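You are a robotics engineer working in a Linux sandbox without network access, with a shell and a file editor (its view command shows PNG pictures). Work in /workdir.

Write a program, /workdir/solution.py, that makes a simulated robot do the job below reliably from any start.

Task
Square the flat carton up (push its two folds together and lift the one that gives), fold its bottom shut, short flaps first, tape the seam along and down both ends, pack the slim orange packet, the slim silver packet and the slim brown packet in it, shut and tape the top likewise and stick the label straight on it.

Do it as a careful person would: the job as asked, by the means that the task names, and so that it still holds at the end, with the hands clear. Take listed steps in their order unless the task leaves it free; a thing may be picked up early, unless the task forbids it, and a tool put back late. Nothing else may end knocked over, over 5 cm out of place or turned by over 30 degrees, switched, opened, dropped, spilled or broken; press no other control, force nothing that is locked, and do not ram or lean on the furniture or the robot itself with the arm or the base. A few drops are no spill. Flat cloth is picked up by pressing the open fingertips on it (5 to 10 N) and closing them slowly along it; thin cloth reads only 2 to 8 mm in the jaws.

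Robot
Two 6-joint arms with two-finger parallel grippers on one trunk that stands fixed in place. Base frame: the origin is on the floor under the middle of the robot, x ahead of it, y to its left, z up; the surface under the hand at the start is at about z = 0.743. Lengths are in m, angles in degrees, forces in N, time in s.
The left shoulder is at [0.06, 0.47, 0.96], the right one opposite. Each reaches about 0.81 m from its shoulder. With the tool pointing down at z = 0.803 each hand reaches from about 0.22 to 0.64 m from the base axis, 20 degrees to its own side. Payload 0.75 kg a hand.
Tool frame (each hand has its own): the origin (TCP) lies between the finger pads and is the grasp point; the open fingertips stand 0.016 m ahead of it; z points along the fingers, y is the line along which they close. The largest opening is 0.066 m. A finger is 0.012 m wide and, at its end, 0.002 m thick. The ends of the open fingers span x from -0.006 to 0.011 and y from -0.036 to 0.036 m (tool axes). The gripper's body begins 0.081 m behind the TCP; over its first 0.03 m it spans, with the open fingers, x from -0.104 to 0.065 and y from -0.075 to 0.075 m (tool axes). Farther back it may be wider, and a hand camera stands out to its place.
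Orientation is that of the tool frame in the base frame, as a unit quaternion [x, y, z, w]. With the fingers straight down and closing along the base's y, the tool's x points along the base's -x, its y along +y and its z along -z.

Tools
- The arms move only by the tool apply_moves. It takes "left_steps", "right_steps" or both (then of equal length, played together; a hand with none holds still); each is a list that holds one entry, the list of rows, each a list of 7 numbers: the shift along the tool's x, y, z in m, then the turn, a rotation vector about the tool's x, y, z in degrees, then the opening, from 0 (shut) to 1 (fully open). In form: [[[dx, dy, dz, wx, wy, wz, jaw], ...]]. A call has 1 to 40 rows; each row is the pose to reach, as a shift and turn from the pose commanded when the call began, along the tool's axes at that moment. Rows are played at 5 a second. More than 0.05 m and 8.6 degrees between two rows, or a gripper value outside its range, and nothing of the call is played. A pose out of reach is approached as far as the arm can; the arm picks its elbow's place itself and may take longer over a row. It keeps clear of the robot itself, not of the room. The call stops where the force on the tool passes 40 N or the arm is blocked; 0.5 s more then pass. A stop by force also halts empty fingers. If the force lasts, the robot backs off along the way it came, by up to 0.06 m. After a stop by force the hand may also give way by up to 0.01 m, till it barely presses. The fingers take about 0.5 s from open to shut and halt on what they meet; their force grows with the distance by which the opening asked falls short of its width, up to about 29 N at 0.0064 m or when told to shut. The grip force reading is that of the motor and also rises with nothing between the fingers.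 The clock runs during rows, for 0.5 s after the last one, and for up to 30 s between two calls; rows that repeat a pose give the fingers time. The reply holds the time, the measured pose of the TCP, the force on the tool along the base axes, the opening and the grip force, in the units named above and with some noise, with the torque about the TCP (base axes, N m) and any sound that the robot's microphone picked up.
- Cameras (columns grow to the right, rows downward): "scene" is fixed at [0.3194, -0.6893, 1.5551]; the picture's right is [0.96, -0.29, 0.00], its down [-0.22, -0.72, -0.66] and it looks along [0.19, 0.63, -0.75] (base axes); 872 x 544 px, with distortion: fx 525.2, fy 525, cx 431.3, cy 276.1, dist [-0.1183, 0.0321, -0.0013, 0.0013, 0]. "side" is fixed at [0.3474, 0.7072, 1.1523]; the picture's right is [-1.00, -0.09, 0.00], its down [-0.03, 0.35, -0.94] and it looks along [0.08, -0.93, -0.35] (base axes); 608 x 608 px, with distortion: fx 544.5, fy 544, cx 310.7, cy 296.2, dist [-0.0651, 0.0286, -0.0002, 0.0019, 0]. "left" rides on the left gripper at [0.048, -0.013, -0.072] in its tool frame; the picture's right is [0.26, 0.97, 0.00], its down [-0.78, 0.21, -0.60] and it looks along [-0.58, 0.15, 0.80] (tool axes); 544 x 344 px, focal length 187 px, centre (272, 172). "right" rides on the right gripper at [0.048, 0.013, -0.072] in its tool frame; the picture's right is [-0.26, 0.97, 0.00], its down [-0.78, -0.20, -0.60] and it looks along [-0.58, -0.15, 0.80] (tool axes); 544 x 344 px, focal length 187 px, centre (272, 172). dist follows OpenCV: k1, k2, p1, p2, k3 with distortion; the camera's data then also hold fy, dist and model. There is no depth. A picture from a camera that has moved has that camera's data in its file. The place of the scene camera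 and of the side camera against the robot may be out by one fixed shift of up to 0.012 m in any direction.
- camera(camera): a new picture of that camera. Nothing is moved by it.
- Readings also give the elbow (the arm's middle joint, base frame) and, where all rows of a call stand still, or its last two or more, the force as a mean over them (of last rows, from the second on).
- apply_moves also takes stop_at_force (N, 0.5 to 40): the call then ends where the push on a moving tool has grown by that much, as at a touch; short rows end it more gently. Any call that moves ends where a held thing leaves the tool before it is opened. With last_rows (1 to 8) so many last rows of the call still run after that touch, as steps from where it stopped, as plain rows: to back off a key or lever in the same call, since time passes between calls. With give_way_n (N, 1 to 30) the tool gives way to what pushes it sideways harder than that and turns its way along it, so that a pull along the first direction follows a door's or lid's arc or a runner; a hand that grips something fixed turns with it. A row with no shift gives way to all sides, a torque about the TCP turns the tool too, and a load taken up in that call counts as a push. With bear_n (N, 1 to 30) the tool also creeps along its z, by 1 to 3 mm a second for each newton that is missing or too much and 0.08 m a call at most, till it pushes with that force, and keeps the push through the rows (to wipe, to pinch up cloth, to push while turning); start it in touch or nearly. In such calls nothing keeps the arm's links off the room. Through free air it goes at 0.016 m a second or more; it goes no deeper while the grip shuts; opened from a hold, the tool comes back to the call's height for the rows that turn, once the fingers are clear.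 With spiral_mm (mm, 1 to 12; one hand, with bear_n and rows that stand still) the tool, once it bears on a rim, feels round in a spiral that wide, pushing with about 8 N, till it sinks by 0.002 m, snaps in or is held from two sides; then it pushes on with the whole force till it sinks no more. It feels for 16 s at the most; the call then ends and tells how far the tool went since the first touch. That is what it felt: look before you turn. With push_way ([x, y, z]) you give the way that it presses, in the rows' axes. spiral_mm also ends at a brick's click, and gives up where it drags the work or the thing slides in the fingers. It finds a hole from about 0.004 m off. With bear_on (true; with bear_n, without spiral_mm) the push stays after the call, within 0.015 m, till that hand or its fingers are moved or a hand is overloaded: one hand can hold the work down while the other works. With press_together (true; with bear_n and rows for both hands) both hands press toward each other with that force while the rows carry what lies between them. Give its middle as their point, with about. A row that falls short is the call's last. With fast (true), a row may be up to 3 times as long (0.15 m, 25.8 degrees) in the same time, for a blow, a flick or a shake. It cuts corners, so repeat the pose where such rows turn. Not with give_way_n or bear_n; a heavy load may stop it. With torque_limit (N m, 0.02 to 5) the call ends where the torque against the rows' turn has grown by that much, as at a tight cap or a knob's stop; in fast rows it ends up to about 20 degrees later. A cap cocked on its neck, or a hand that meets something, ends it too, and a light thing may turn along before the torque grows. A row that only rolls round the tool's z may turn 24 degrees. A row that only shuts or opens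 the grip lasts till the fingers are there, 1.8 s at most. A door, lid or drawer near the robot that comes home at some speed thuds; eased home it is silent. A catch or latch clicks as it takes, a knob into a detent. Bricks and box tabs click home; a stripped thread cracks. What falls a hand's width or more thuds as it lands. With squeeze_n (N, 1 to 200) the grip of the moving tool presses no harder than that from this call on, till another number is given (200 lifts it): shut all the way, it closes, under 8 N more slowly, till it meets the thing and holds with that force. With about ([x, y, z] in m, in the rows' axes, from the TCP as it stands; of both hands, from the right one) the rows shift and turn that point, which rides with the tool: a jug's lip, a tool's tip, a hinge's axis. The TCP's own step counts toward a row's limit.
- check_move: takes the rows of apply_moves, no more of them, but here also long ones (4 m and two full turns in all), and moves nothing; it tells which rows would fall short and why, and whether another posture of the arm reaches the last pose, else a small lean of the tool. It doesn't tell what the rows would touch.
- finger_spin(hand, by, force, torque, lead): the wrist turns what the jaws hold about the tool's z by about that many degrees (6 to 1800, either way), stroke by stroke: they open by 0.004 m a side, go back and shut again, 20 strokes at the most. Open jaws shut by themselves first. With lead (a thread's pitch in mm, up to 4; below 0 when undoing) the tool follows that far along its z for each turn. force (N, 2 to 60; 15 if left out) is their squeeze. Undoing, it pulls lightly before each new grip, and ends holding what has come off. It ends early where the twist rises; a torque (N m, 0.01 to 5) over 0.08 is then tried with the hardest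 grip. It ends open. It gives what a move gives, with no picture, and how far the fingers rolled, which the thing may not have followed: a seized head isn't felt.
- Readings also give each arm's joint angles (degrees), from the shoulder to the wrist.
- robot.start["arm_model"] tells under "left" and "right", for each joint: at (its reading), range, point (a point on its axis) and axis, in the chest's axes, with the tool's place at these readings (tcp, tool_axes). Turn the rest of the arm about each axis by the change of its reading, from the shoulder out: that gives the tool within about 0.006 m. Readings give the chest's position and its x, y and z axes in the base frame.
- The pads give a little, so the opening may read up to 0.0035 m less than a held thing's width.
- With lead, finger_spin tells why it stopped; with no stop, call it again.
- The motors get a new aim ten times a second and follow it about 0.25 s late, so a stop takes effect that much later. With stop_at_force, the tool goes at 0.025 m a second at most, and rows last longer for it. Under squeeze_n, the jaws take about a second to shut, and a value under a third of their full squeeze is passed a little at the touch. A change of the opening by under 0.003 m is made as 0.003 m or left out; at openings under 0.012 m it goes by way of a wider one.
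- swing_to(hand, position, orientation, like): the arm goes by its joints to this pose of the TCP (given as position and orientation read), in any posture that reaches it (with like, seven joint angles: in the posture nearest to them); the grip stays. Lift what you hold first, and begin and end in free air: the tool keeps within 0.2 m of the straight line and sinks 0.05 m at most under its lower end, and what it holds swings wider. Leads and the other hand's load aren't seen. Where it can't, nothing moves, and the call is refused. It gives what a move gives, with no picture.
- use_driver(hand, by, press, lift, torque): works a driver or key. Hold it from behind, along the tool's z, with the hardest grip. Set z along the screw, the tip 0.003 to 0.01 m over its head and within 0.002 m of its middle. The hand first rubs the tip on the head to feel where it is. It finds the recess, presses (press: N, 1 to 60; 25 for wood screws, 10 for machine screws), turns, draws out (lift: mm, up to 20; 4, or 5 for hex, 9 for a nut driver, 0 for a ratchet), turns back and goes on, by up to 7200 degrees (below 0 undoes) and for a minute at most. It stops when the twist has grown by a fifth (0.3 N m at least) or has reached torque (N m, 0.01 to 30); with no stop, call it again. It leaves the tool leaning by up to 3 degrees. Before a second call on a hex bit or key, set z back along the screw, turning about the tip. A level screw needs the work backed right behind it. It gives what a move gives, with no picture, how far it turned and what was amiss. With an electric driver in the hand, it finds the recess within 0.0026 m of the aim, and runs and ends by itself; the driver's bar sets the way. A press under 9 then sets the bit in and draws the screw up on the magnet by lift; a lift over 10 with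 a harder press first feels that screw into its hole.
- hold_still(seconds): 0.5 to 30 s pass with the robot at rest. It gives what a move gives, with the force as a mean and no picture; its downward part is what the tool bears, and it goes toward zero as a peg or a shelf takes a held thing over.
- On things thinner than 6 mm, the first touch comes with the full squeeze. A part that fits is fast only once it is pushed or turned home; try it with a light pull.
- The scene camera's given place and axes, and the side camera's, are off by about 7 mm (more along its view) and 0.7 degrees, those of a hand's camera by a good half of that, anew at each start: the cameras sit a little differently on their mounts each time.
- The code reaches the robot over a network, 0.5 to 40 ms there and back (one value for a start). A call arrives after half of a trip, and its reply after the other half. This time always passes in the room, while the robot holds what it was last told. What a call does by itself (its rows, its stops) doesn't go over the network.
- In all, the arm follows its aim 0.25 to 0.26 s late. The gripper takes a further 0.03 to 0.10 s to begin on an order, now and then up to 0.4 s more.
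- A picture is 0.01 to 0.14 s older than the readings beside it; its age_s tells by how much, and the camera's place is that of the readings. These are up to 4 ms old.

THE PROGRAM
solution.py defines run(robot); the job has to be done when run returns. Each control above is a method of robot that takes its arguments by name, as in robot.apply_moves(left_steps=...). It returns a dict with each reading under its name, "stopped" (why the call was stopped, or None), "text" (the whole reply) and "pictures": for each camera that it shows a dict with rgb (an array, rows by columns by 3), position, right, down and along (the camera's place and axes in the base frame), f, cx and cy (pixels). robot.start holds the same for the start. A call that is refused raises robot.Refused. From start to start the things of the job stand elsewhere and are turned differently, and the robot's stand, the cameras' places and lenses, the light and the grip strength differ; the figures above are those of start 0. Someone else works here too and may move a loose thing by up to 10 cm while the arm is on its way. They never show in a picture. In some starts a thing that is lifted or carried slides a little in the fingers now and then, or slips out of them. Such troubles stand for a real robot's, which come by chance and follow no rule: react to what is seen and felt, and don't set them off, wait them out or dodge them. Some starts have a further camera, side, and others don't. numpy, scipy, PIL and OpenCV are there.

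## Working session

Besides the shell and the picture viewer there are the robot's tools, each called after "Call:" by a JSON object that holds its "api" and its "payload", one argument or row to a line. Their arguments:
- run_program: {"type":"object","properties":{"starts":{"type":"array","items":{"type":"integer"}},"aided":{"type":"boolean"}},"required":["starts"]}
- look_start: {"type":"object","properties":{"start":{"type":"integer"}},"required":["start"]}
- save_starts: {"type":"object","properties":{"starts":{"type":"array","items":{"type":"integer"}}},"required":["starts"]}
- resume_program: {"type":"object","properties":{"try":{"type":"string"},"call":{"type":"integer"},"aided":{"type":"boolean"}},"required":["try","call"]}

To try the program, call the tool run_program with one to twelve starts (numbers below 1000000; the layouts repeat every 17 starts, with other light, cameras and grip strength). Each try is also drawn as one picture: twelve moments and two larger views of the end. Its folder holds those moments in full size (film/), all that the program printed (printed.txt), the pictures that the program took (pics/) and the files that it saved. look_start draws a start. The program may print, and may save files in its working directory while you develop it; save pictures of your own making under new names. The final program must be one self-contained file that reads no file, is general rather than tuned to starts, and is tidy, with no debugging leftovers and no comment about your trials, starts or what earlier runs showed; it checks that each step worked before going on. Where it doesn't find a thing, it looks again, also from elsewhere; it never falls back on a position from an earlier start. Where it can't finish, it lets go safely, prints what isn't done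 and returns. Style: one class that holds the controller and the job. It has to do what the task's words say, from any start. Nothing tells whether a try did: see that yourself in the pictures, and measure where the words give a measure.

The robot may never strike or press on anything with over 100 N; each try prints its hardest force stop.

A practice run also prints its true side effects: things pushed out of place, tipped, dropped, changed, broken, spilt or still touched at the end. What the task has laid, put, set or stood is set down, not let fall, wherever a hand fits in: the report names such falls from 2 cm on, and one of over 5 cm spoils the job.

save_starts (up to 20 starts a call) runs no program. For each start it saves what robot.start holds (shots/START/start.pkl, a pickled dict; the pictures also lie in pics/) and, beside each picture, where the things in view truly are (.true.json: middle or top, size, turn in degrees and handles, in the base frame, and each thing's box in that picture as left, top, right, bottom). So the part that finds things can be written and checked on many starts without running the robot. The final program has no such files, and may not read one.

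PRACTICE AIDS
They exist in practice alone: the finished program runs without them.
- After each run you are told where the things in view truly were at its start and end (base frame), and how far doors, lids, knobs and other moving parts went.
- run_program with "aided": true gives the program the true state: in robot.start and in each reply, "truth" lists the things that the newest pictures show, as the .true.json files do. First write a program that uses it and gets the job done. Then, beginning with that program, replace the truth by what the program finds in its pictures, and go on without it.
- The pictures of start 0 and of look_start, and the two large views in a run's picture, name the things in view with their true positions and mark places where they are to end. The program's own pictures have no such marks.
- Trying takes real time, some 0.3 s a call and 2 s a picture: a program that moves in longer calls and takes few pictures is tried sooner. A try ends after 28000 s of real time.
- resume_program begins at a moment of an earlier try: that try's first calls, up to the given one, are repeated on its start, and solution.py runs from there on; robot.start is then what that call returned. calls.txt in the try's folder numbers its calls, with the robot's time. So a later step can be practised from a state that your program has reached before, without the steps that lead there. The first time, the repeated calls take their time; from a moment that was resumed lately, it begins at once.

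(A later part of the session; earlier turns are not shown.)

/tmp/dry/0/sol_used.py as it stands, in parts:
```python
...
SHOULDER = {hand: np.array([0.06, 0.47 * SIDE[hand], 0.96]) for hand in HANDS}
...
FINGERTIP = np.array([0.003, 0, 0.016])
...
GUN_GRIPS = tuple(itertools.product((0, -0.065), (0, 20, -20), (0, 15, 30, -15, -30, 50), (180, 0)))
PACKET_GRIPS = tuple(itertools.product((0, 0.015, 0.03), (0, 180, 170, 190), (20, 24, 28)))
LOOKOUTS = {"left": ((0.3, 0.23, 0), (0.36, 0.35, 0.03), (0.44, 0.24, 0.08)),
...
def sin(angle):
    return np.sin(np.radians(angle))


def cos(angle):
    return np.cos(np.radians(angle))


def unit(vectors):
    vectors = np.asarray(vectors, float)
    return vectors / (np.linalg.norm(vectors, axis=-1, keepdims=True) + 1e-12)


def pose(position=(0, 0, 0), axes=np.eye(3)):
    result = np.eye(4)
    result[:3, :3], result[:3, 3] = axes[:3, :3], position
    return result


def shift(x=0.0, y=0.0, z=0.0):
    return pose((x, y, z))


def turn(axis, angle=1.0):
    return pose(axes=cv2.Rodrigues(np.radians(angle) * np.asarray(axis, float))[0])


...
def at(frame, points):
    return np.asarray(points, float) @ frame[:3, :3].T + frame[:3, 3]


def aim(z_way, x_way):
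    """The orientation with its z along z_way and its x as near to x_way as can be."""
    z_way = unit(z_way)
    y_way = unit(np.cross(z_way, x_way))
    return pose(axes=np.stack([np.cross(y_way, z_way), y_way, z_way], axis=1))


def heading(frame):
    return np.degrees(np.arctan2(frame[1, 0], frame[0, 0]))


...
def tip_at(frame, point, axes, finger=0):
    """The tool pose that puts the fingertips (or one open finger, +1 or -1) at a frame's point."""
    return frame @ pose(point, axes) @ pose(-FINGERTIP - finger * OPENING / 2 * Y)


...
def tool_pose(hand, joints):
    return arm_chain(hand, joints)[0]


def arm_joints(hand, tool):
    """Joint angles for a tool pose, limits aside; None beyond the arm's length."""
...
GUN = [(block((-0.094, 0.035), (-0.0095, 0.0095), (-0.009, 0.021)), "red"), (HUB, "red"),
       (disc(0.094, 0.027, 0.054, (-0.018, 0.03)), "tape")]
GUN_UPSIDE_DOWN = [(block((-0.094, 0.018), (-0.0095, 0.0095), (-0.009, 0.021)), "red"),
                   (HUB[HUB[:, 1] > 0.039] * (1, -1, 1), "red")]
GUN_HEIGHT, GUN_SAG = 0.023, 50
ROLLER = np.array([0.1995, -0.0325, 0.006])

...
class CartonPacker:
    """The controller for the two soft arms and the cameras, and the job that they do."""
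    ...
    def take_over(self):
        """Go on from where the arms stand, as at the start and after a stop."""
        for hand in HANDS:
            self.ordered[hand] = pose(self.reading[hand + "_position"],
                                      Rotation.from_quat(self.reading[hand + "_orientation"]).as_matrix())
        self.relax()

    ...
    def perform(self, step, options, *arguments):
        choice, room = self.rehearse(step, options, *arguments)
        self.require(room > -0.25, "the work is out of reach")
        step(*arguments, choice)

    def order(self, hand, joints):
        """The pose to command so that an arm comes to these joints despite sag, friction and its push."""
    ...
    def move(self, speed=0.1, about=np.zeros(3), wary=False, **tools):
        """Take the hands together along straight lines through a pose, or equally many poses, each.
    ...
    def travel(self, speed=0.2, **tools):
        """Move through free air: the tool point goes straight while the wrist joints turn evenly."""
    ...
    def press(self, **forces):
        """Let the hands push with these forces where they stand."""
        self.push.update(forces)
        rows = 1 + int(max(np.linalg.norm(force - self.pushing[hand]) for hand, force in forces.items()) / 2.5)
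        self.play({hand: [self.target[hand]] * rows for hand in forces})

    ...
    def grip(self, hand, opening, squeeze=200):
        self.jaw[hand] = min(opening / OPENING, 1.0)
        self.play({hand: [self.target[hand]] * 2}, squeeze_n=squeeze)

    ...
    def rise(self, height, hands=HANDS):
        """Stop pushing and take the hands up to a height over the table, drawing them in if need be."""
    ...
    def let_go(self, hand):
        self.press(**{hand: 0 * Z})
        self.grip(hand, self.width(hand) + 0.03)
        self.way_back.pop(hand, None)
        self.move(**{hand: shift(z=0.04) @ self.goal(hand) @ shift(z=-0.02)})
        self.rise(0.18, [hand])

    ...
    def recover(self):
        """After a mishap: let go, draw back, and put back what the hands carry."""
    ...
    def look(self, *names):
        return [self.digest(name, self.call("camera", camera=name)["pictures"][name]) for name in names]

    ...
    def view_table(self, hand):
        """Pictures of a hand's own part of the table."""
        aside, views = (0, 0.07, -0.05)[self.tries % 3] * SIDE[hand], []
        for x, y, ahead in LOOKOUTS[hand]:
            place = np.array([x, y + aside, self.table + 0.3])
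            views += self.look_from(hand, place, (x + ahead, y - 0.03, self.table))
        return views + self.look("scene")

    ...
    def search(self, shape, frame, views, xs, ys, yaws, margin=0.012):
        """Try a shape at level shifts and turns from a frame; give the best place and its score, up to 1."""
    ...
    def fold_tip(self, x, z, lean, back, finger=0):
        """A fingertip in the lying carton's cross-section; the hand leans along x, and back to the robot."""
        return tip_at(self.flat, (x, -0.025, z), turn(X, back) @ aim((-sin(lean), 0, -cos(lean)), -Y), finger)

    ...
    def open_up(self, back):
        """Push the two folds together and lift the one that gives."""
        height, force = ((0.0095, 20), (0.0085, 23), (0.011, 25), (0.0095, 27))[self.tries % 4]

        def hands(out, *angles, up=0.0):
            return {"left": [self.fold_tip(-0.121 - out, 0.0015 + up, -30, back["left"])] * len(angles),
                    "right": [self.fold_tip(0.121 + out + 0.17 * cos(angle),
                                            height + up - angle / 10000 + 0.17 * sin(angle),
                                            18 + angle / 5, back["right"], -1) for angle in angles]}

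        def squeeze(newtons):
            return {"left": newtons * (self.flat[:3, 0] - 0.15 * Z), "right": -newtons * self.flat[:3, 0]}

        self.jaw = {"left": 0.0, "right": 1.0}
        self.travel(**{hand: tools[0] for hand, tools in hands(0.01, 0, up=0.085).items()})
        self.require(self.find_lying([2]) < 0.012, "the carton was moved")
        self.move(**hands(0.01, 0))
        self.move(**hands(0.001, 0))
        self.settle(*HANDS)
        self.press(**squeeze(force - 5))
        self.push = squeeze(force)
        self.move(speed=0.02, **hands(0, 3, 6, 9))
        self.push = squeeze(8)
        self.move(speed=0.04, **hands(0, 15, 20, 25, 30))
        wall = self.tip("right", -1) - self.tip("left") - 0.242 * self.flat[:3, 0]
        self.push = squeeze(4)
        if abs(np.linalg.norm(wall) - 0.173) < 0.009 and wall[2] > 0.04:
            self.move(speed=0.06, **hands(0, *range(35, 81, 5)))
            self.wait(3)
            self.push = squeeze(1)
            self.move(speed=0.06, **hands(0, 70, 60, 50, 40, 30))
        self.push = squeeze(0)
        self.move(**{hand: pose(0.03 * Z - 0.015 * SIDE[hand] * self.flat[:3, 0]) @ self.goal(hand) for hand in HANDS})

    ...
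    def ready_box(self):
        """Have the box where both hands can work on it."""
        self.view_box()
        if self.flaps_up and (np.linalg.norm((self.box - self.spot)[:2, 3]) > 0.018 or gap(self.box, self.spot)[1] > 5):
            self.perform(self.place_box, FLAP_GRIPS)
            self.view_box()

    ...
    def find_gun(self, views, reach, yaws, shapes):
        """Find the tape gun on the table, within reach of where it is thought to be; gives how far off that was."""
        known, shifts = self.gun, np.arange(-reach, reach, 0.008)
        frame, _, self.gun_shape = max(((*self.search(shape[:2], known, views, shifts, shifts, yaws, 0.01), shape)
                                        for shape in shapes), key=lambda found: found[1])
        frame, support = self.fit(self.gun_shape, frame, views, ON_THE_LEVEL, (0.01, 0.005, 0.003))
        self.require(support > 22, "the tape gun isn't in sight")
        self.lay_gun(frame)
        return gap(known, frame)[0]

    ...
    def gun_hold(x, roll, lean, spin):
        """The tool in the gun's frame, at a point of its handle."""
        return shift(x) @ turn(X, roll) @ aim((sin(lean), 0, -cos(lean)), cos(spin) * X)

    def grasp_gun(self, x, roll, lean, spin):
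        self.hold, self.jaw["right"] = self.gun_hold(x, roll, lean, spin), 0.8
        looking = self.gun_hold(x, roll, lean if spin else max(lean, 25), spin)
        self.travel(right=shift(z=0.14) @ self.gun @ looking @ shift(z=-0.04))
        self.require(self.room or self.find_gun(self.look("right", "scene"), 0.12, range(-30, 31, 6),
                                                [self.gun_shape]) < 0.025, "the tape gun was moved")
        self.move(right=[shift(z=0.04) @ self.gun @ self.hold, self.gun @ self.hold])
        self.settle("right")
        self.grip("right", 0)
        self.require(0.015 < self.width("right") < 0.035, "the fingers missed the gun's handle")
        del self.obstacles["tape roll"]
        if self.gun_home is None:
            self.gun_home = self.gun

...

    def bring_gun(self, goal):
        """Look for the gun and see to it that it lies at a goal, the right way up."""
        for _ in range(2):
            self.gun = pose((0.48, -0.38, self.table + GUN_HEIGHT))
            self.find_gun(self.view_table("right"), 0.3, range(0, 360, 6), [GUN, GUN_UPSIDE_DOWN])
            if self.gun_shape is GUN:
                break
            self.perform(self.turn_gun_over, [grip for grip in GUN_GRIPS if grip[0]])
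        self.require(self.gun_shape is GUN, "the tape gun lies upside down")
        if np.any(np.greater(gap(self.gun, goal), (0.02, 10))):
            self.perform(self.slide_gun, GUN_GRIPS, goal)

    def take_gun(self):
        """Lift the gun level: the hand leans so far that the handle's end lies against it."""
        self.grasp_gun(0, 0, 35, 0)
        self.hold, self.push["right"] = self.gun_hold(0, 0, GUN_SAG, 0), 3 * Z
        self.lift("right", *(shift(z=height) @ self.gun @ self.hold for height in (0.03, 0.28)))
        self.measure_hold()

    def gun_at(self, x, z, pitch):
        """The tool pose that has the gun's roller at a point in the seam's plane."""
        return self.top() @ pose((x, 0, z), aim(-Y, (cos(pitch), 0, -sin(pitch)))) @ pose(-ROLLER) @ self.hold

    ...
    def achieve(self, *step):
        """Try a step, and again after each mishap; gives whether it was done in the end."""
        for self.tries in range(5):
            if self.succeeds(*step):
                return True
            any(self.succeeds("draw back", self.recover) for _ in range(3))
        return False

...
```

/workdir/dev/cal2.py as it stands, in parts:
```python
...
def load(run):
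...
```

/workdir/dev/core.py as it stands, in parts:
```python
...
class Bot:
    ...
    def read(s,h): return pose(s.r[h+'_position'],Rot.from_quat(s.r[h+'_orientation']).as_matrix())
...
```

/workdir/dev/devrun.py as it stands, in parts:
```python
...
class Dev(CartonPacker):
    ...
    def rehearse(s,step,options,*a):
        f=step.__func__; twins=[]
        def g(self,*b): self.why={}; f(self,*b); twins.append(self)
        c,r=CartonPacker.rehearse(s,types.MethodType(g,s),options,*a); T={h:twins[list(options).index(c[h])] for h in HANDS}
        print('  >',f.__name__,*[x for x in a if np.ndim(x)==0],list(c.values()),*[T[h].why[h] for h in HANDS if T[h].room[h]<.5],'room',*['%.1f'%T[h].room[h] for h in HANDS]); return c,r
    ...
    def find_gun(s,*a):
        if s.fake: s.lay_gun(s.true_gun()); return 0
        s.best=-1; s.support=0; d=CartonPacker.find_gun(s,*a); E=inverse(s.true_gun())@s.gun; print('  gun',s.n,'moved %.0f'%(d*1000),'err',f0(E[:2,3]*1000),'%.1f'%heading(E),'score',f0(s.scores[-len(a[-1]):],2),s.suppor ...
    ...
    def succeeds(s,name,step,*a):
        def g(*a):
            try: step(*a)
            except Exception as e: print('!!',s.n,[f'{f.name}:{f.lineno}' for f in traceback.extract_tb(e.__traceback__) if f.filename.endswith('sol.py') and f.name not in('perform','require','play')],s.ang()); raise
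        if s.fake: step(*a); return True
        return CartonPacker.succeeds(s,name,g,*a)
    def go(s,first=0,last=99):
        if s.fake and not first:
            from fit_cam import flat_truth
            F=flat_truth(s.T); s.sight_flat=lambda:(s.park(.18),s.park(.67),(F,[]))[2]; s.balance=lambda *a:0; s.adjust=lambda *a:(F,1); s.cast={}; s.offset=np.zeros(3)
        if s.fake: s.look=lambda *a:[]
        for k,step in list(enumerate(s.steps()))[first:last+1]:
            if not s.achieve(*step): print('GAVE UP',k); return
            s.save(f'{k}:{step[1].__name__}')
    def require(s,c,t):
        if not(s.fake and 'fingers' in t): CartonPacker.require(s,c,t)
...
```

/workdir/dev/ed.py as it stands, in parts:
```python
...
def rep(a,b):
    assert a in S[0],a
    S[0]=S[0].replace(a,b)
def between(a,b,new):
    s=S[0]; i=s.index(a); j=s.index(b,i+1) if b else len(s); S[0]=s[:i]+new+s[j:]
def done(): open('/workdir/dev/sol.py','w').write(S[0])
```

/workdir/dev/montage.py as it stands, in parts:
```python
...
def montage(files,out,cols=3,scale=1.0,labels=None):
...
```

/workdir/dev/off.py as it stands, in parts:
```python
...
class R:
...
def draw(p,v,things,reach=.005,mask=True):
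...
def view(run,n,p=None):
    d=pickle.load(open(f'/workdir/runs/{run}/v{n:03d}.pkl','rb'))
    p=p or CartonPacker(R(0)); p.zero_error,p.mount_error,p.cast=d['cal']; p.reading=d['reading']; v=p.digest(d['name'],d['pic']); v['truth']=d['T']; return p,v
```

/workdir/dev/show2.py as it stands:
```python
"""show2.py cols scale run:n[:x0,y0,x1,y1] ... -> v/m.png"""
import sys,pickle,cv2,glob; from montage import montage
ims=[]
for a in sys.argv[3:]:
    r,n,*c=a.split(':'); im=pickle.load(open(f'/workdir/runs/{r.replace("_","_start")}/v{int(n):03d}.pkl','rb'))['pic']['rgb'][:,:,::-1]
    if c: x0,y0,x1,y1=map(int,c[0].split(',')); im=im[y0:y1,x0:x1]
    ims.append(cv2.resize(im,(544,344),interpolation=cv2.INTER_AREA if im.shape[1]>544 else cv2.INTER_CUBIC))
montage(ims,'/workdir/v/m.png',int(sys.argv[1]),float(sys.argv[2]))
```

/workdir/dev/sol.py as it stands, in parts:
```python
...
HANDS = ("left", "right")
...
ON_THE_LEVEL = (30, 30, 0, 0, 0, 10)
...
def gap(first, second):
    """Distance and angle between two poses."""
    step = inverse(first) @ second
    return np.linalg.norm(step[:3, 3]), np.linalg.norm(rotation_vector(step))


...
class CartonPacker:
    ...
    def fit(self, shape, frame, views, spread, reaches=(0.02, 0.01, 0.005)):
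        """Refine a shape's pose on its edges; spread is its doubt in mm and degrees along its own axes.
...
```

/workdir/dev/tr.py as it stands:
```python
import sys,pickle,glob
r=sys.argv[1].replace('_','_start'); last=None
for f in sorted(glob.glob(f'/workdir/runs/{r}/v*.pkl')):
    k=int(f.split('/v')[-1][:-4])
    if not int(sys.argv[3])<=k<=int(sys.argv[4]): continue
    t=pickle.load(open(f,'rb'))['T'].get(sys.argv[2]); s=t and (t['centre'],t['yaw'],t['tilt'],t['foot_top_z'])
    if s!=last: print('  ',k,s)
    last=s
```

```bash
cd /workdir/dev; cat > t1.py <<'E'
from off import *
import re
for f in sorted(glob.glob('/workdir/runs/07[12]_start*/out.txt'))+['/workdir/runs/056_start9/out.txt','/workdir/runs/059_start6/out.txt']:
    run=f.split('/')[-2]; txt=open(f).read(); n=re.search(r'CK (\d+) 1:',txt)[1]; back=dict(zip(HANDS,eval(re.search(r'open_up (\[.*?\])',txt)[1])))
    p=CartonPacker(R(0)); p.__dict__.update(pickle.load(open(f'/workdir/runs/{run}/state_{n}.pkl','rb'))); out=[]
    for h,T,F in (('left',p.fold_tip(-.121,.0015,-30,back['left']),p.flat[:3,0]-.15*Z),('right',p.fold_tip(.291,.0095,18,back['right'],-1),-p.flat[:3,0])):
        q=arm_joints(h,T)
        for N in (20,23):
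            p.push[h]=p.pushing[h]=N*F; O=p.order(h,q); A=tool_pose(h,q-p.zero_error[h]); out.append('%.0f/%.1f/%.1f'%(gap(O,A)[0]*1000,gap(O,A)[1],np.abs(arm_joints(h,O)-q+p.zero_error[h]).max()))
    print(run,*out)
E
./py t1.py
```

```text
071_start17 80/6.9/6.5 91/7.8/7.5 38/4.0/5.4 44/4.7/6.2
071_start19 34/3.9/2.6 39/4.4/3.0 48/4.6/6.0 55/5.3/6.9
071_start20 78/6.8/7.0 89/7.7/8.0 26/3.4/3.7 30/3.9/4.3
071_start27 34/4.1/3.1 39/4.7/3.5 34/3.8/4.9 39/4.4/5.6
071_start28 45/4.7/4.2 51/5.3/4.8 31/3.5/4.8 36/4.1/5.5
071_start29 36/4.4/2.7 40/4.9/3.1 73/6.1/7.3 83/7.0/8.4
071_start30 45/4.4/3.3 51/5.0/3.8 60/5.3/6.7 68/6.1/7.7
071_start32 48/5.1/4.8 55/5.8/5.5 37/4.0/5.1 43/4.6/5.8
072_start33 77/6.7/6.4 87/7.5/7.3 37/3.9/5.2 43/4.5/6.0
072_start34 80/6.9/6.5 90/7.8/7.4 39/4.0/5.4 44/4.7/6.2
072_start35 44/4.5/3.0 49/5.0/3.5 68/5.8/7.1 78/6.7/8.2
072_start36 34/3.9/2.6 39/4.4/3.0 48/4.6/6.0 55/5.3/6.9
072_start37 78/6.8/7.0 89/7.7/8.0 26/3.4/3.7 30/4.0/4.3
072_start38 34/3.7/2.4 39/4.2/2.8 71/5.9/7.2 81/6.8/8.2
072_start39 55/4.8/4.5 62/5.5/5.1 40/4.1/5.5 46/4.8/6.3
072_start40 61/5.5/4.7 68/6.2/5.3 31/3.6/4.8 35/4.2/5.5
072_start41 60/5.5/6.1 69/6.4/7.1 38/4.3/4.1 43/5.0/4.7
072_start42 63/5.7/5.9 72/6.5/6.7 42/4.2/5.5 49/4.9/6.3
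056_start9 39/3.9/3.0 45/4.5/3.4 42/4.5/5.4 48/5.2/6.2
059_start6 61/5.6/4.7 69/6.2/5.3 28/3.8/4.4 32/4.4/5.1
```

```bash
cd /workdir/dev; cat > e1.py <<'E'
from ed import *
rep('''        height, force = ((0.0095, 20), (0.0085, 23), (0.011, 25), (0.0095, 27))[self.tries % 4]
''','''        height = (0.0095, 0.008, 0.011, 0.007)[self.tries % 4]
''')
rep('squeeze(force - 5)','squeeze(15)'); rep('squeeze(force)','squeeze(20)')
rep('if abs(np.linalg.norm(wall) - 0.173) < 0.009 and','if 0.15 < np.linalg.norm(wall) < 0.185 and')
between('    def bring_gun(self, goal):','    def take_gun(self):','''    def drag_gun(self, lean):
        """Press the fingertips on the gun's roll and draw it nearer, till its handle is within reach."""
        roll = at(self.gun, (0.094, 0.027 if self.gun_shape is GUN else -0.027, 0.033))
        ahead = unit((roll - SHOULDER["right"]) * (1, 1, 0))
        tool = tip_at(pose(roll), 0 * Z, aim(sin(lean["right"]) * ahead - cos(lean["right"]) * Z, ahead))
        self.jaw["right"] = 0.6
        self.travel(right=shift(z=0.1) @ tool)
        self.move(speed=0.06, right=tool)
        self.press(right=-10 * Z)
        self.move(speed=0.06, right=pose(0.7 * (self.gun_ready[:3, 3] - roll) * (1, 1, 0)) @ tool)
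        self.rise(0.25, ["right"])

    def bring_gun(self, goal):
        """Look for the gun and see to it that it lies at a goal, the right way up."""
        for _ in range(3):
            self.gun = pose((0.52, -0.38, self.table + GUN_HEIGHT))
            self.find_gun(self.view_table("right"), 0.35, range(0, 360, 6), [GUN, GUN_UPSIDE_DOWN])
            plan = (self.slide_gun, GUN_GRIPS, goal) if self.gun_shape is GUN else (self.turn_gun_over, GUN_END_GRIPS)
            if self.rehearse(*plan)[1] < -0.25:
                self.perform(self.drag_gun, (10, 20, 30, 40, 50))
            elif self.gun_shape is GUN:
                break
            else:
                self.perform(*plan)
        self.require(self.gun_shape is GUN, "the tape gun lies upside down")
        if np.any(np.greater(gap(self.gun, goal), (0.02, 10))):
            self.perform(*plan)

''')
rep('''PACKET_GRIPS = ''','''GUN_END_GRIPS = tuple(grip for grip in GUN_GRIPS if grip[0])
PACKET_GRIPS = ''')
done()
E
./py e1.py; cat ed.py; grep "^CK" ../runs/072_start36/out.txt | tail -1 | cut -c1-60; cat > exp.py <<'E'
from devrun import *
import glob
def run(robot):
    n=max(int(f.split('_')[-1][:-4]) for f in glob.glob('/workdir/runs/072_start36/state_*.pkl'))
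    s=Dev(robot,('072_start36',n)); s.take_over(); s.jaw['right']=1.; s.flaps_up=0; s.recover(); s.tries=1; s.bring_gun(s.gun_ready); s.find_gun(s.view_table('right'),.1,range(-30,31,6),[GUN])
E
```

```text
"""tiny edit helper: from ed import *; rep/between; done()"""
S=[open('/workdir/dev/sol.py').read()]
def rep(a,b):
    assert a in S[0],a
    S[0]=S[0].replace(a,b)
def between(a,b,new):
    s=S[0]; i=s.index(a); j=s.index(b,i+1) if b else len(s); S[0]=s[:i]+new+s[j:]
def done(): open('/workdir/dev/sol.py','w').write(S[0])
CK 609 12:pack_packet t 969.7 c 0.447,0.002,0.792 y-25 t90 w
```

Call:
{"api": "resume_program", "payload": {
  "try": "072_start36",
  "call": 687,
  "aided": true
}}

```text
start 36: the program ran to its end; ended at 1105 s after 16 calls; force stops 0; side effects: none; picture: runs/073_start36/film.png
truly, at the start (base frame, m): flat carton middle [0.384, -0.075, 0.741], turned -68.0 degrees; slim orange packet middle [0.34, 0.137, 0.751], turned -22.0 degrees; flat carton inside top [0.343, -0.092, 0.828], turned -68.0 degrees; slim silver packet middle [0.35, 0.3, 0.751], turned 84.0 degrees; slim brown packet middle [0.492, 0.184, 0.751], turned 74.0 degrees; label middle [0.63, 0.228, 0.815], turned -118.0 degrees; flat carton left bottom flap middle [0.288, -0.077, 0.748], turned to 0.0 degrees (shut 90.0, open 0.0); flat carton left wall middle [0.371, -0.043, 0.748], turned to 2.0 degrees (shut 90.0, open 0.0); flat carton front bottom flap middle [0.298, -0.111, 0.741], turned to 0.0 degrees (shut 90.0, open 0.0); flat carton left top flap middle [0.454, -0.009, 0.748], turned to 0.0 degrees (shut 90.0, open 0.0); flat carton front top flap middle [0.471, -0.04, 0.741], turned to 0.0 degrees (shut 90.0, open 0.0); label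 feeder middle [0.653, 0.215, 0.777], turned -118.0 degrees; flat carton back bottom flap middle [0.362, -0.268, 0.751], turned to 0.0 degrees (shut 90.0, open 0.0); flat carton back wall middle [0.449, -0.233, 0.751], turned to 178.0 degrees (shut 90.0, open 0.0); flat carton right bottom flap middle [0.379, -0.299, 0.744], turned to -0.0 degrees (shut 90.0, open 0.0); flat carton right wall middle [0.462, -0.265, 0.744], turned to 2.0 degrees (shut 90.0, open 0.0)
truly, at the end (base frame, m): flat carton middle [0.452, -0.003, 0.792], turned -27.0 degrees; slim orange packet middle [0.447, -0.033, 0.758], turned -26.0 degrees; flat carton inside top [0.414, -0.081, 0.747], turned -27.0 degrees; slim silver packet middle [0.398, -0.137, 0.758], turned -27.0 degrees; slim brown packet middle [0.417, -0.084, 0.758], turned -26.0 degrees; label middle [0.63, 0.228, 0.815], turned -118.0 degrees; block holder middle [0.401, -0.726, 0.749], turned -3.0 degrees; flat carton front top flap middle [0.437, -0.034, 0.869], turned to 52.6 degrees (shut 90.0, open 0.0); flat carton left top flap middle [0.346, -0.046, 0.838], turned to 90.5 degrees (shut 90.0, open 0.0); red tape gun middle [0.755, -0.443, 0.768], turned 152.0 degrees; flat carton left wall middle [0.307, -0.028, 0.792], turned to 88.3 degrees (shut 90.0, open 0.0); flat carton back top flap middle [0.394, -0.13, 0.868], turned to 53.4 degrees (shut 90.0, open 0.0); label feeder middle [0.653, 0.215, 0.777], turned -118.0 degrees; printing block middle [0.445, -0.849, 0.762], turned -90.0 degrees; flat carton back wall middle [0.379, -0.161, 0.792], turned to 91.7 degrees (shut 90.0, open 0.0); printing block middle [0.357, -0.844, 0.762], turned -102.0 degrees
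truly, parts that move: flat carton left bottom flap turns from 90 (shut) to 0 (open) degrees: 0 at the start, 0 to 162.7 on the way, 89.7 at the end; flat carton left wall turns from 90 (shut) to 0 (open) degrees: 2 at the start, 2 to 135 on the way, 88.3 at the end; flat carton front bottom flap turns from 90 (shut) to 0 (open) degrees: 0 at the start, 0 to 90.3 on the way, 90 at the end; flat carton left top flap turns from 90 (shut) to 0 (open) degrees: 0 at the start, 0 to 149 on the way, 90.5 at the end; flat carton front top flap turns from 90 (shut) to 0 (open) degrees: 0 at the start, -1 to 90.3 on the way, 52.6 at the end; flat carton back bottom flap turns from 90 (shut) to 0 (open) degrees: 0 at the start, -0.4 to 90.3 on the way, 90 at the end; flat carton back wall turns from 90 (shut) to 0 (open) degrees: 178 at the start, 45 to 178 on the way, 91.7 at the end; flat carton right bottom flap turns from 90 (shut) to 0 (open) degrees: -0 at the start, -0 to 142.9 on the way, 89.7 at the end
 require
    raise RuntimeError(trouble)
RuntimeError: the work is out of reach
```

```bash
cd /workdir/dev; cat ../runs/073_start36/out.txt | cut -c1-170; grep drag_gun ../runs/073_start36/log.txt | cut -c1-70; ./py tr.py 073_36 "red tape gun" 0 900
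```

```text
  gun 625 moved 307 err 1,2 -0.9 score 0.78,0.39 387 tilt 0
  > slide_gun [(0, 0, 0, 180), (0, 0, 0, 180)] r@1161 far room 1.0 -99.0
  > drag_gun [10, 40] r@1198 q6 room 1.0 -0.7
EXC ['bring_gun:1211', 'perform:452', 'require:147', 'require:434'] RuntimeError: the work is out of reach
   618 ([0.52, -0.491, 0.768], 15.0, 0, [0.739, 0.797])
   624 ([0.755, -0.443, 0.768], 152.0, 0, [0.739, 0.797])
```

```bash
cd /workdir/dev; sed -i 's/cos(lean\["right"\]) \* Z, ahead))/cos(lean["right"]) * Z, -ahead))/' sol.py; grep -c 'Z, -ahead))' sol.py
```

```text
2
```

Call:
{"api": "resume_program", "payload": {
  "try": "072_start36",
  "call": 687,
  "aided": true
}}

```text
start 36: the program ran to its end; ended at 1133 s after 20 calls; force stops 0; side effects: parcel gun is still touched; picture: runs/074_start36/film.png
truly, at the start (base frame, m): flat carton middle [0.384, -0.075, 0.741], turned -68.0 degrees; slim orange packet middle [0.34, 0.137, 0.751], turned -22.0 degrees; flat carton inside top [0.343, -0.092, 0.828], turned -68.0 degrees; slim silver packet middle [0.35, 0.3, 0.751], turned 84.0 degrees; slim brown packet middle [0.492, 0.184, 0.751], turned 74.0 degrees; label middle [0.63, 0.228, 0.815], turned -118.0 degrees; flat carton left bottom flap middle [0.288, -0.077, 0.748], turned to 0.0 degrees (shut 90.0, open 0.0); flat carton left wall middle [0.371, -0.043, 0.748], turned to 2.0 degrees (shut 90.0, open 0.0); flat carton front bottom flap middle [0.298, -0.111, 0.741], turned to 0.0 degrees (shut 90.0, open 0.0); flat carton left top flap middle [0.454, -0.009, 0.748], turned to 0.0 degrees (shut 90.0, open 0.0); flat carton front top flap middle [0.471, -0.04, 0.741], turned to 0.0 degrees (shut 90.0, open 0.0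); label feeder middle [0.653, 0.215, 0.777], turned -118.0 degrees; flat carton back bottom flap middle [0.362, -0.268, 0.751], turned to 0.0 degrees (shut 90.0, open 0.0); flat carton back wall middle [0.449, -0.233, 0.751], turned to 178.0 degrees (shut 90.0, open 0.0); flat carton right bottom flap middle [0.379, -0.299, 0.744], turned to -0.0 degrees (shut 90.0, open 0.0); flat carton right wall middle [0.462, -0.265, 0.744], turned to 2.0 degrees (shut 90.0, open 0.0)
truly, at the end (base frame, m): flat carton middle [0.451, -0.002, 0.792], turned -27.0 degrees; slim silver packet middle [0.397, -0.136, 0.758], turned -27.0 degrees; label middle [0.63, 0.228, 0.815], turned -118.0 degrees; red tape gun middle [0.641, -0.408, 0.789], turned 177.0 degrees; carton leaflet middle [0.819, -0.147, 0.872], turned -87.0 degrees; flat carton right wall middle [0.523, -0.135, 0.792], turned to 88.3 degrees (shut 90.0, open 0.0); flat carton right top flap middle [0.484, -0.117, 0.84], turned to 88.7 degrees (shut 90.0, open 0.0); flat carton right bottom flap middle [0.484, -0.117, 0.745], turned to 89.7 degrees (shut 90.0, open 0.0); flat carton back wall middle [0.378, -0.159, 0.792], turned to 91.7 degrees (shut 90.0, open 0.0); flat carton back top flap middle [0.393, -0.128, 0.868], turned to 53.4 degrees (shut 90.0, open 0.0); flat carton back bottom flap middle [0.397, -0.121, 0.741], turned to 90.0 degrees (shut 90.0, open 0.0); flat carton front top flap middle [0.436, -0.033, 0.869], turned to 52.6 degrees (shut 90.0, open 0.0); flat carton left top flap middle [0.345, -0.044, 0.838], turned to 90.5 degrees (shut 90.0, open 0.0); flat carton left wall middle [0.305, -0.026, 0.792], turned to 88.3 degrees (shut 90.0, open 0.0); label feeder middle [0.653, 0.215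, 0.777], turned -118.0 degrees
truly, parts that move: flat carton left bottom flap turns from 90 (shut) to 0 (open) degrees: 0 at the start, 0 to 0 on the way, 0 at the end; flat carton left wall turns from 90 (shut) to 0 (open) degrees: 2 at the start, 2 to 88.3 on the way, 88.3 at the end; flat carton front bottom flap turns from 90 (shut) to 0 (open) degrees: 0 at the start, 0 to 0 on the way, 0 at the end; flat carton left top flap turns from 90 (shut) to 0 (open) degrees: 0 at the start, 0 to 90.5 on the way, 90.5 at the end; flat carton front top flap turns from 90 (shut) to 0 (open) degrees: 0 at the start, 0 to 89.5 on the way, 52.6 at the end; flat carton back bottom flap turns from 90 (shut) to 0 (open) degrees: 0 at the start, 0 to 90 on the way, 90 at the end; flat carton back wall turns from 90 (shut) to 0 (open) degrees: 178 at the start, 91.7 to 178 on the way, 91.7 at the end; flat carton right bottom flap turns from 90 (shut) to 0 (open) degrees: -0 at the start, -0 to 89.7 on the way, 89.7 at the end
n require
    raise RuntimeError(trouble)
RuntimeError: a pose was out of reach
```

```bash
cd /workdir/dev; cat ../runs/074_start36/out.txt | cut -c1-170; grep drag_gun ../runs/074_start36/log.txt | cut -c1-70; ./py tr.py 074_36 "red tape gun" 0 900
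```

```text
   >> 610 recover:600 press heard: thud
  gun 625 moved 357 err -134,-129 10.8 score 0.24,0.19 99 tilt 90
  > slide_gun [(0, 0, 0, 180), (0, 0, 0, 180)] r@1161 far room 1.0 -99.0
  > drag_gun [10, 50] r@1201 q5 room 1.0 -0.1
   >> 629 drag_gun:1201 move right hand out of reach, approached as far as the arm can: row 7 (row 7: the arm can't take that pose from this posture; short by 0.007 m and
EXC ['bring_gun:1211', 'perform:453', 'drag_gun:1201', 'move:508', 'play:49', 'play:494', 'require:147', 'require:434'] RuntimeError: a pose was out of reach
626 drag_gun:1198 travel | r e -1,-0,2 F -6,-1,0 w40 | c 0.451,-0.002,
627 drag_gun:1199 move | r e 5,4,22 F -14,-3,12 w40 | c 0.451,-0.002,0
628 drag_gun:1200 press | r e 5,5,21 F -17,-4,25 w40 | c 0.451,-0.002,
629 drag_gun:1201 move | r e 157,92,11 F 3,0,12 w40 | c 0.451,-0.002,0
   618 ([0.654, -0.36, 0.822], 177.0, 90, [0.684, 0.96])
```

```bash
cd /workdir/dev; ./py show2.py 2 0.8 074_36:618 074_36:621 074_36:624 074_36:625
```

```text
(no output)
```

View /workdir/v/m.png

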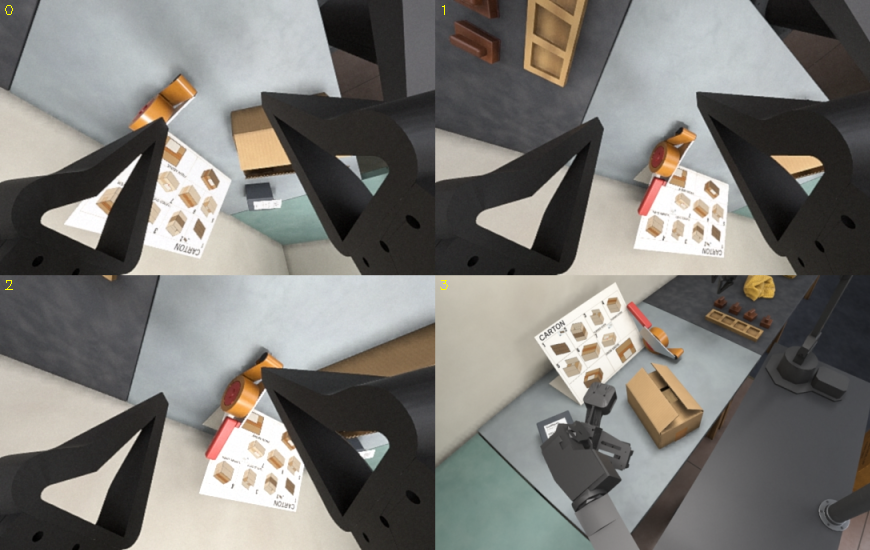

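```bash
cd /workdir/dev; cat > t1.py <<'E'
from off import *
vs=[view('074_start36',n) for n in (618,621,624,625)]; p=vs[0][0]; vs=[v for _,v in vs]
st=pickle.load(open('/workdir/runs/072_start36/state_609.pkl','rb'))
def edge(th,k=1): return shift(z=.054-.023)@turn(Y,th)@turn(X,-90*k)@shift(-.094,-.027,-.006)
sh=np.arange(-.1,.1,.008); best=(0,)
for th in (25,30,35,40,45,50):
    S=[(at(edge(th),c),col) for c,col in GUN]
    F,s=p.search(S[:2],pose((.65,-.38,st['table']+.023),turn(Z,177)),vs,sh,sh,range(-18,19,6),.01)
    F,n=p.fit(S,F,vs,ON_THE_LEVEL,(.01,.005,.003)); print(th,s,n,F[:3,3],heading(F))
    if n>best[0]: best=(n,S,F)
montage([draw(p,v,[best[1:]],mask=False)[60:330,130:420] for v in vs[:3]],'/workdir/v/m.png',3,1.1)
E
./py t1.py
```

```text
25 0.42945728 203 [ 0.632 -0.36   0.765] -177.49035721596434
30 0.45 231 [ 0.632 -0.361  0.765] 179.55563502605978
35 0.45 259 [ 0.634 -0.361  0.765] 176.8516857973433
40 0.44257113 221 [ 0.634 -0.362  0.765] 173.2077169871599
45 0.3997855 198 [ 0.635 -0.363  0.765] 170.07072272652587
50 0.30831996 166 [ 0.637 -0.365  0.765] 167.30839711917955
```

View /workdir/v/m.png

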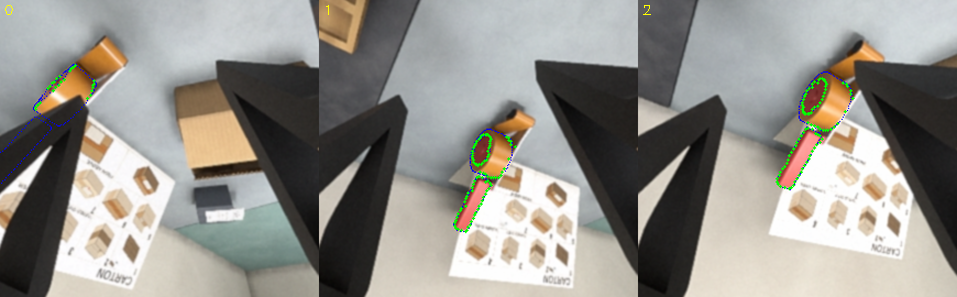

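```bash
cd /workdir/dev; cat > e1.py <<'E'
from ed import *
rep('''GUN_HEIGHT, GUN_SAG = 0.023, 50
''','''GUN_ON_EDGE = [(at(shift(0, -0.006, 0.107) @ turn(Y, 35) @ turn(X, -90), body), colour) for body, colour in GUN]
GUN_HEIGHT, GUN_SAG = 0.023, 50
''')
rep('''    def grasp_gun(self, x, roll, lean, spin):
        self.hold, self.jaw["right"] = self.gun_hold(x, roll, lean, spin), 0.8
''','''    def grasp_gun(self, x, roll, lean, spin, z=0.0):
        self.hold, self.jaw["right"] = shift(z=z) @ self.gun_hold(x, roll, lean, spin), 0.8
''')
rep("shift(z=0.14) @ self.gun @ looking","shift(z=0.14 + z / 2) @ self.gun @ looking")
between('    def bring_gun(self, goal):','    def take_gun(self):','''    def tip_gun(self, grip):
        """Slide a gun that stands on its edge to where there is room, and tip it onto its back."""
        self.grasp_gun(*grip["right"], 0.107)
        foot = pose(self.gun_ready[:3, 3], self.gun) @ shift(-0.03, 0.06, -GUN_HEIGHT)
        self.move(speed=0.08, right=[foot @ turn(X, angle) @ shift(0, 0.03, GUN_HEIGHT) @ self.hold
                                     for angle in range(0, 51, 10)])
        self.let_go("right")

    def bring_gun(self, goal):
        """Look for the gun and see to it that it lies at a goal, the right way up."""
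        for _ in range(4):
            self.gun = pose((0.52, -0.38, self.table + GUN_HEIGHT))
            self.find_gun(self.view_table("right"), 0.35, range(0, 360, 6), [GUN, GUN_UPSIDE_DOWN, GUN_ON_EDGE])
            plan = (self.slide_gun, GUN_GRIPS, goal)
            if self.gun_shape is GUN_UPSIDE_DOWN:
                plan = (self.turn_gun_over, [grip for grip in GUN_GRIPS if grip[0] < 0])
            if self.gun_shape is GUN and np.all(np.less(gap(self.gun, goal), (0.02, 10))):
                return
            if self.gun_shape is GUN_ON_EDGE:
                self.perform(self.tip_gun, [grip for grip in GUN_GRIPS if grip[0] == 0])
            elif self.rehearse(*plan)[1] < -0.25:
                self.perform(self.drag_gun, (10, 20, 30, 40, 50))
            else:
                self.perform(*plan)
                if self.gun_shape is GUN:
                    return
        raise RuntimeError("the tape gun won't come to its place")

''')
rep('''GUN_END_GRIPS = tuple(grip for grip in GUN_GRIPS if grip[0])
''','')
between('''        tool = tip_at(pose(roll), 0 * Z,''','''        self.rise(0.25, ["right"])''','''        far, near = (tip_at(pose(point), 0 * Z, aim(sin(angle) * ahead - cos(angle) * Z, -ahead)) for point, angle in
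                     ((roll, lean["right"]), (roll + (self.gun_ready[:3, 3] - roll) * (0.7, 0.7, 0), 15)))
        self.jaw["right"] = 0.6
        self.travel(right=shift(z=0.1) @ far)
        self.move(speed=0.06, right=far)
        self.press(right=-10 * Z)
        self.move(speed=0.06, about=FINGERTIP, right=near)
''')
rep("known, shifts = self.gun, np.arange(-reach, reach, 0.008)","known, shifts = self.gun, np.arange(-reach, reach, 0.01)")
done()
E
./py e1.py; cat > drop.py <<'E'
from devrun import *
def run(robot):
    s=Dev(robot); s.go(0,4); rng=np.random.default_rng(int(robot.start['left_position'][0]*1e4))
    def cycle():
        s.bring_gun(s.gun_ready); s.ready_box(); s.take_gun()
    for k in range(7):
        if not s.achieve('cycle',cycle): print('GAVE UP'); return
        try:
            T=shift(-0.03,-0.17,0.02-0.083*rng.integers(2))@s.gun_at(0.17,0,80); u=rng.uniform(0,1)
            q=s.target['right']*(1-u)+u*arm_joints('right',T); s.travel(right=tool_pose('right',q)); s.grip('right',0,1); s.grip('right',0.024)
        except RuntimeError as e: print('slip',str(e)[:60])
        s.jaw['right']=1.; any(s.succeeds('draw back',s.recover) for _ in range(3)); s.look('scene','right'); t=s.T['red tape gun']; print('DROP',s.n,round(u,2),t['centre'],t['yaw'],t['tilt'])
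    s.achieve('last',s.return_gun)
E
cp drop.py exp.py; ./py dry.py 0 5 | head -3 | cut -c1-200
```

```text
0 | ok | 971 | pack orange 1 [(0.03, 0, 28), (0, 0, 20)] l@1325 obst room 0.0 1.0 | pack orange 1 [(0.03, 0, 28), (0, 0, 20)] l@1325 obst room 0.0 1.0 | pack brown 0 [(0.015, 0, 28), (0, 0, 20)] l@132
5 | ok | 937; 
```

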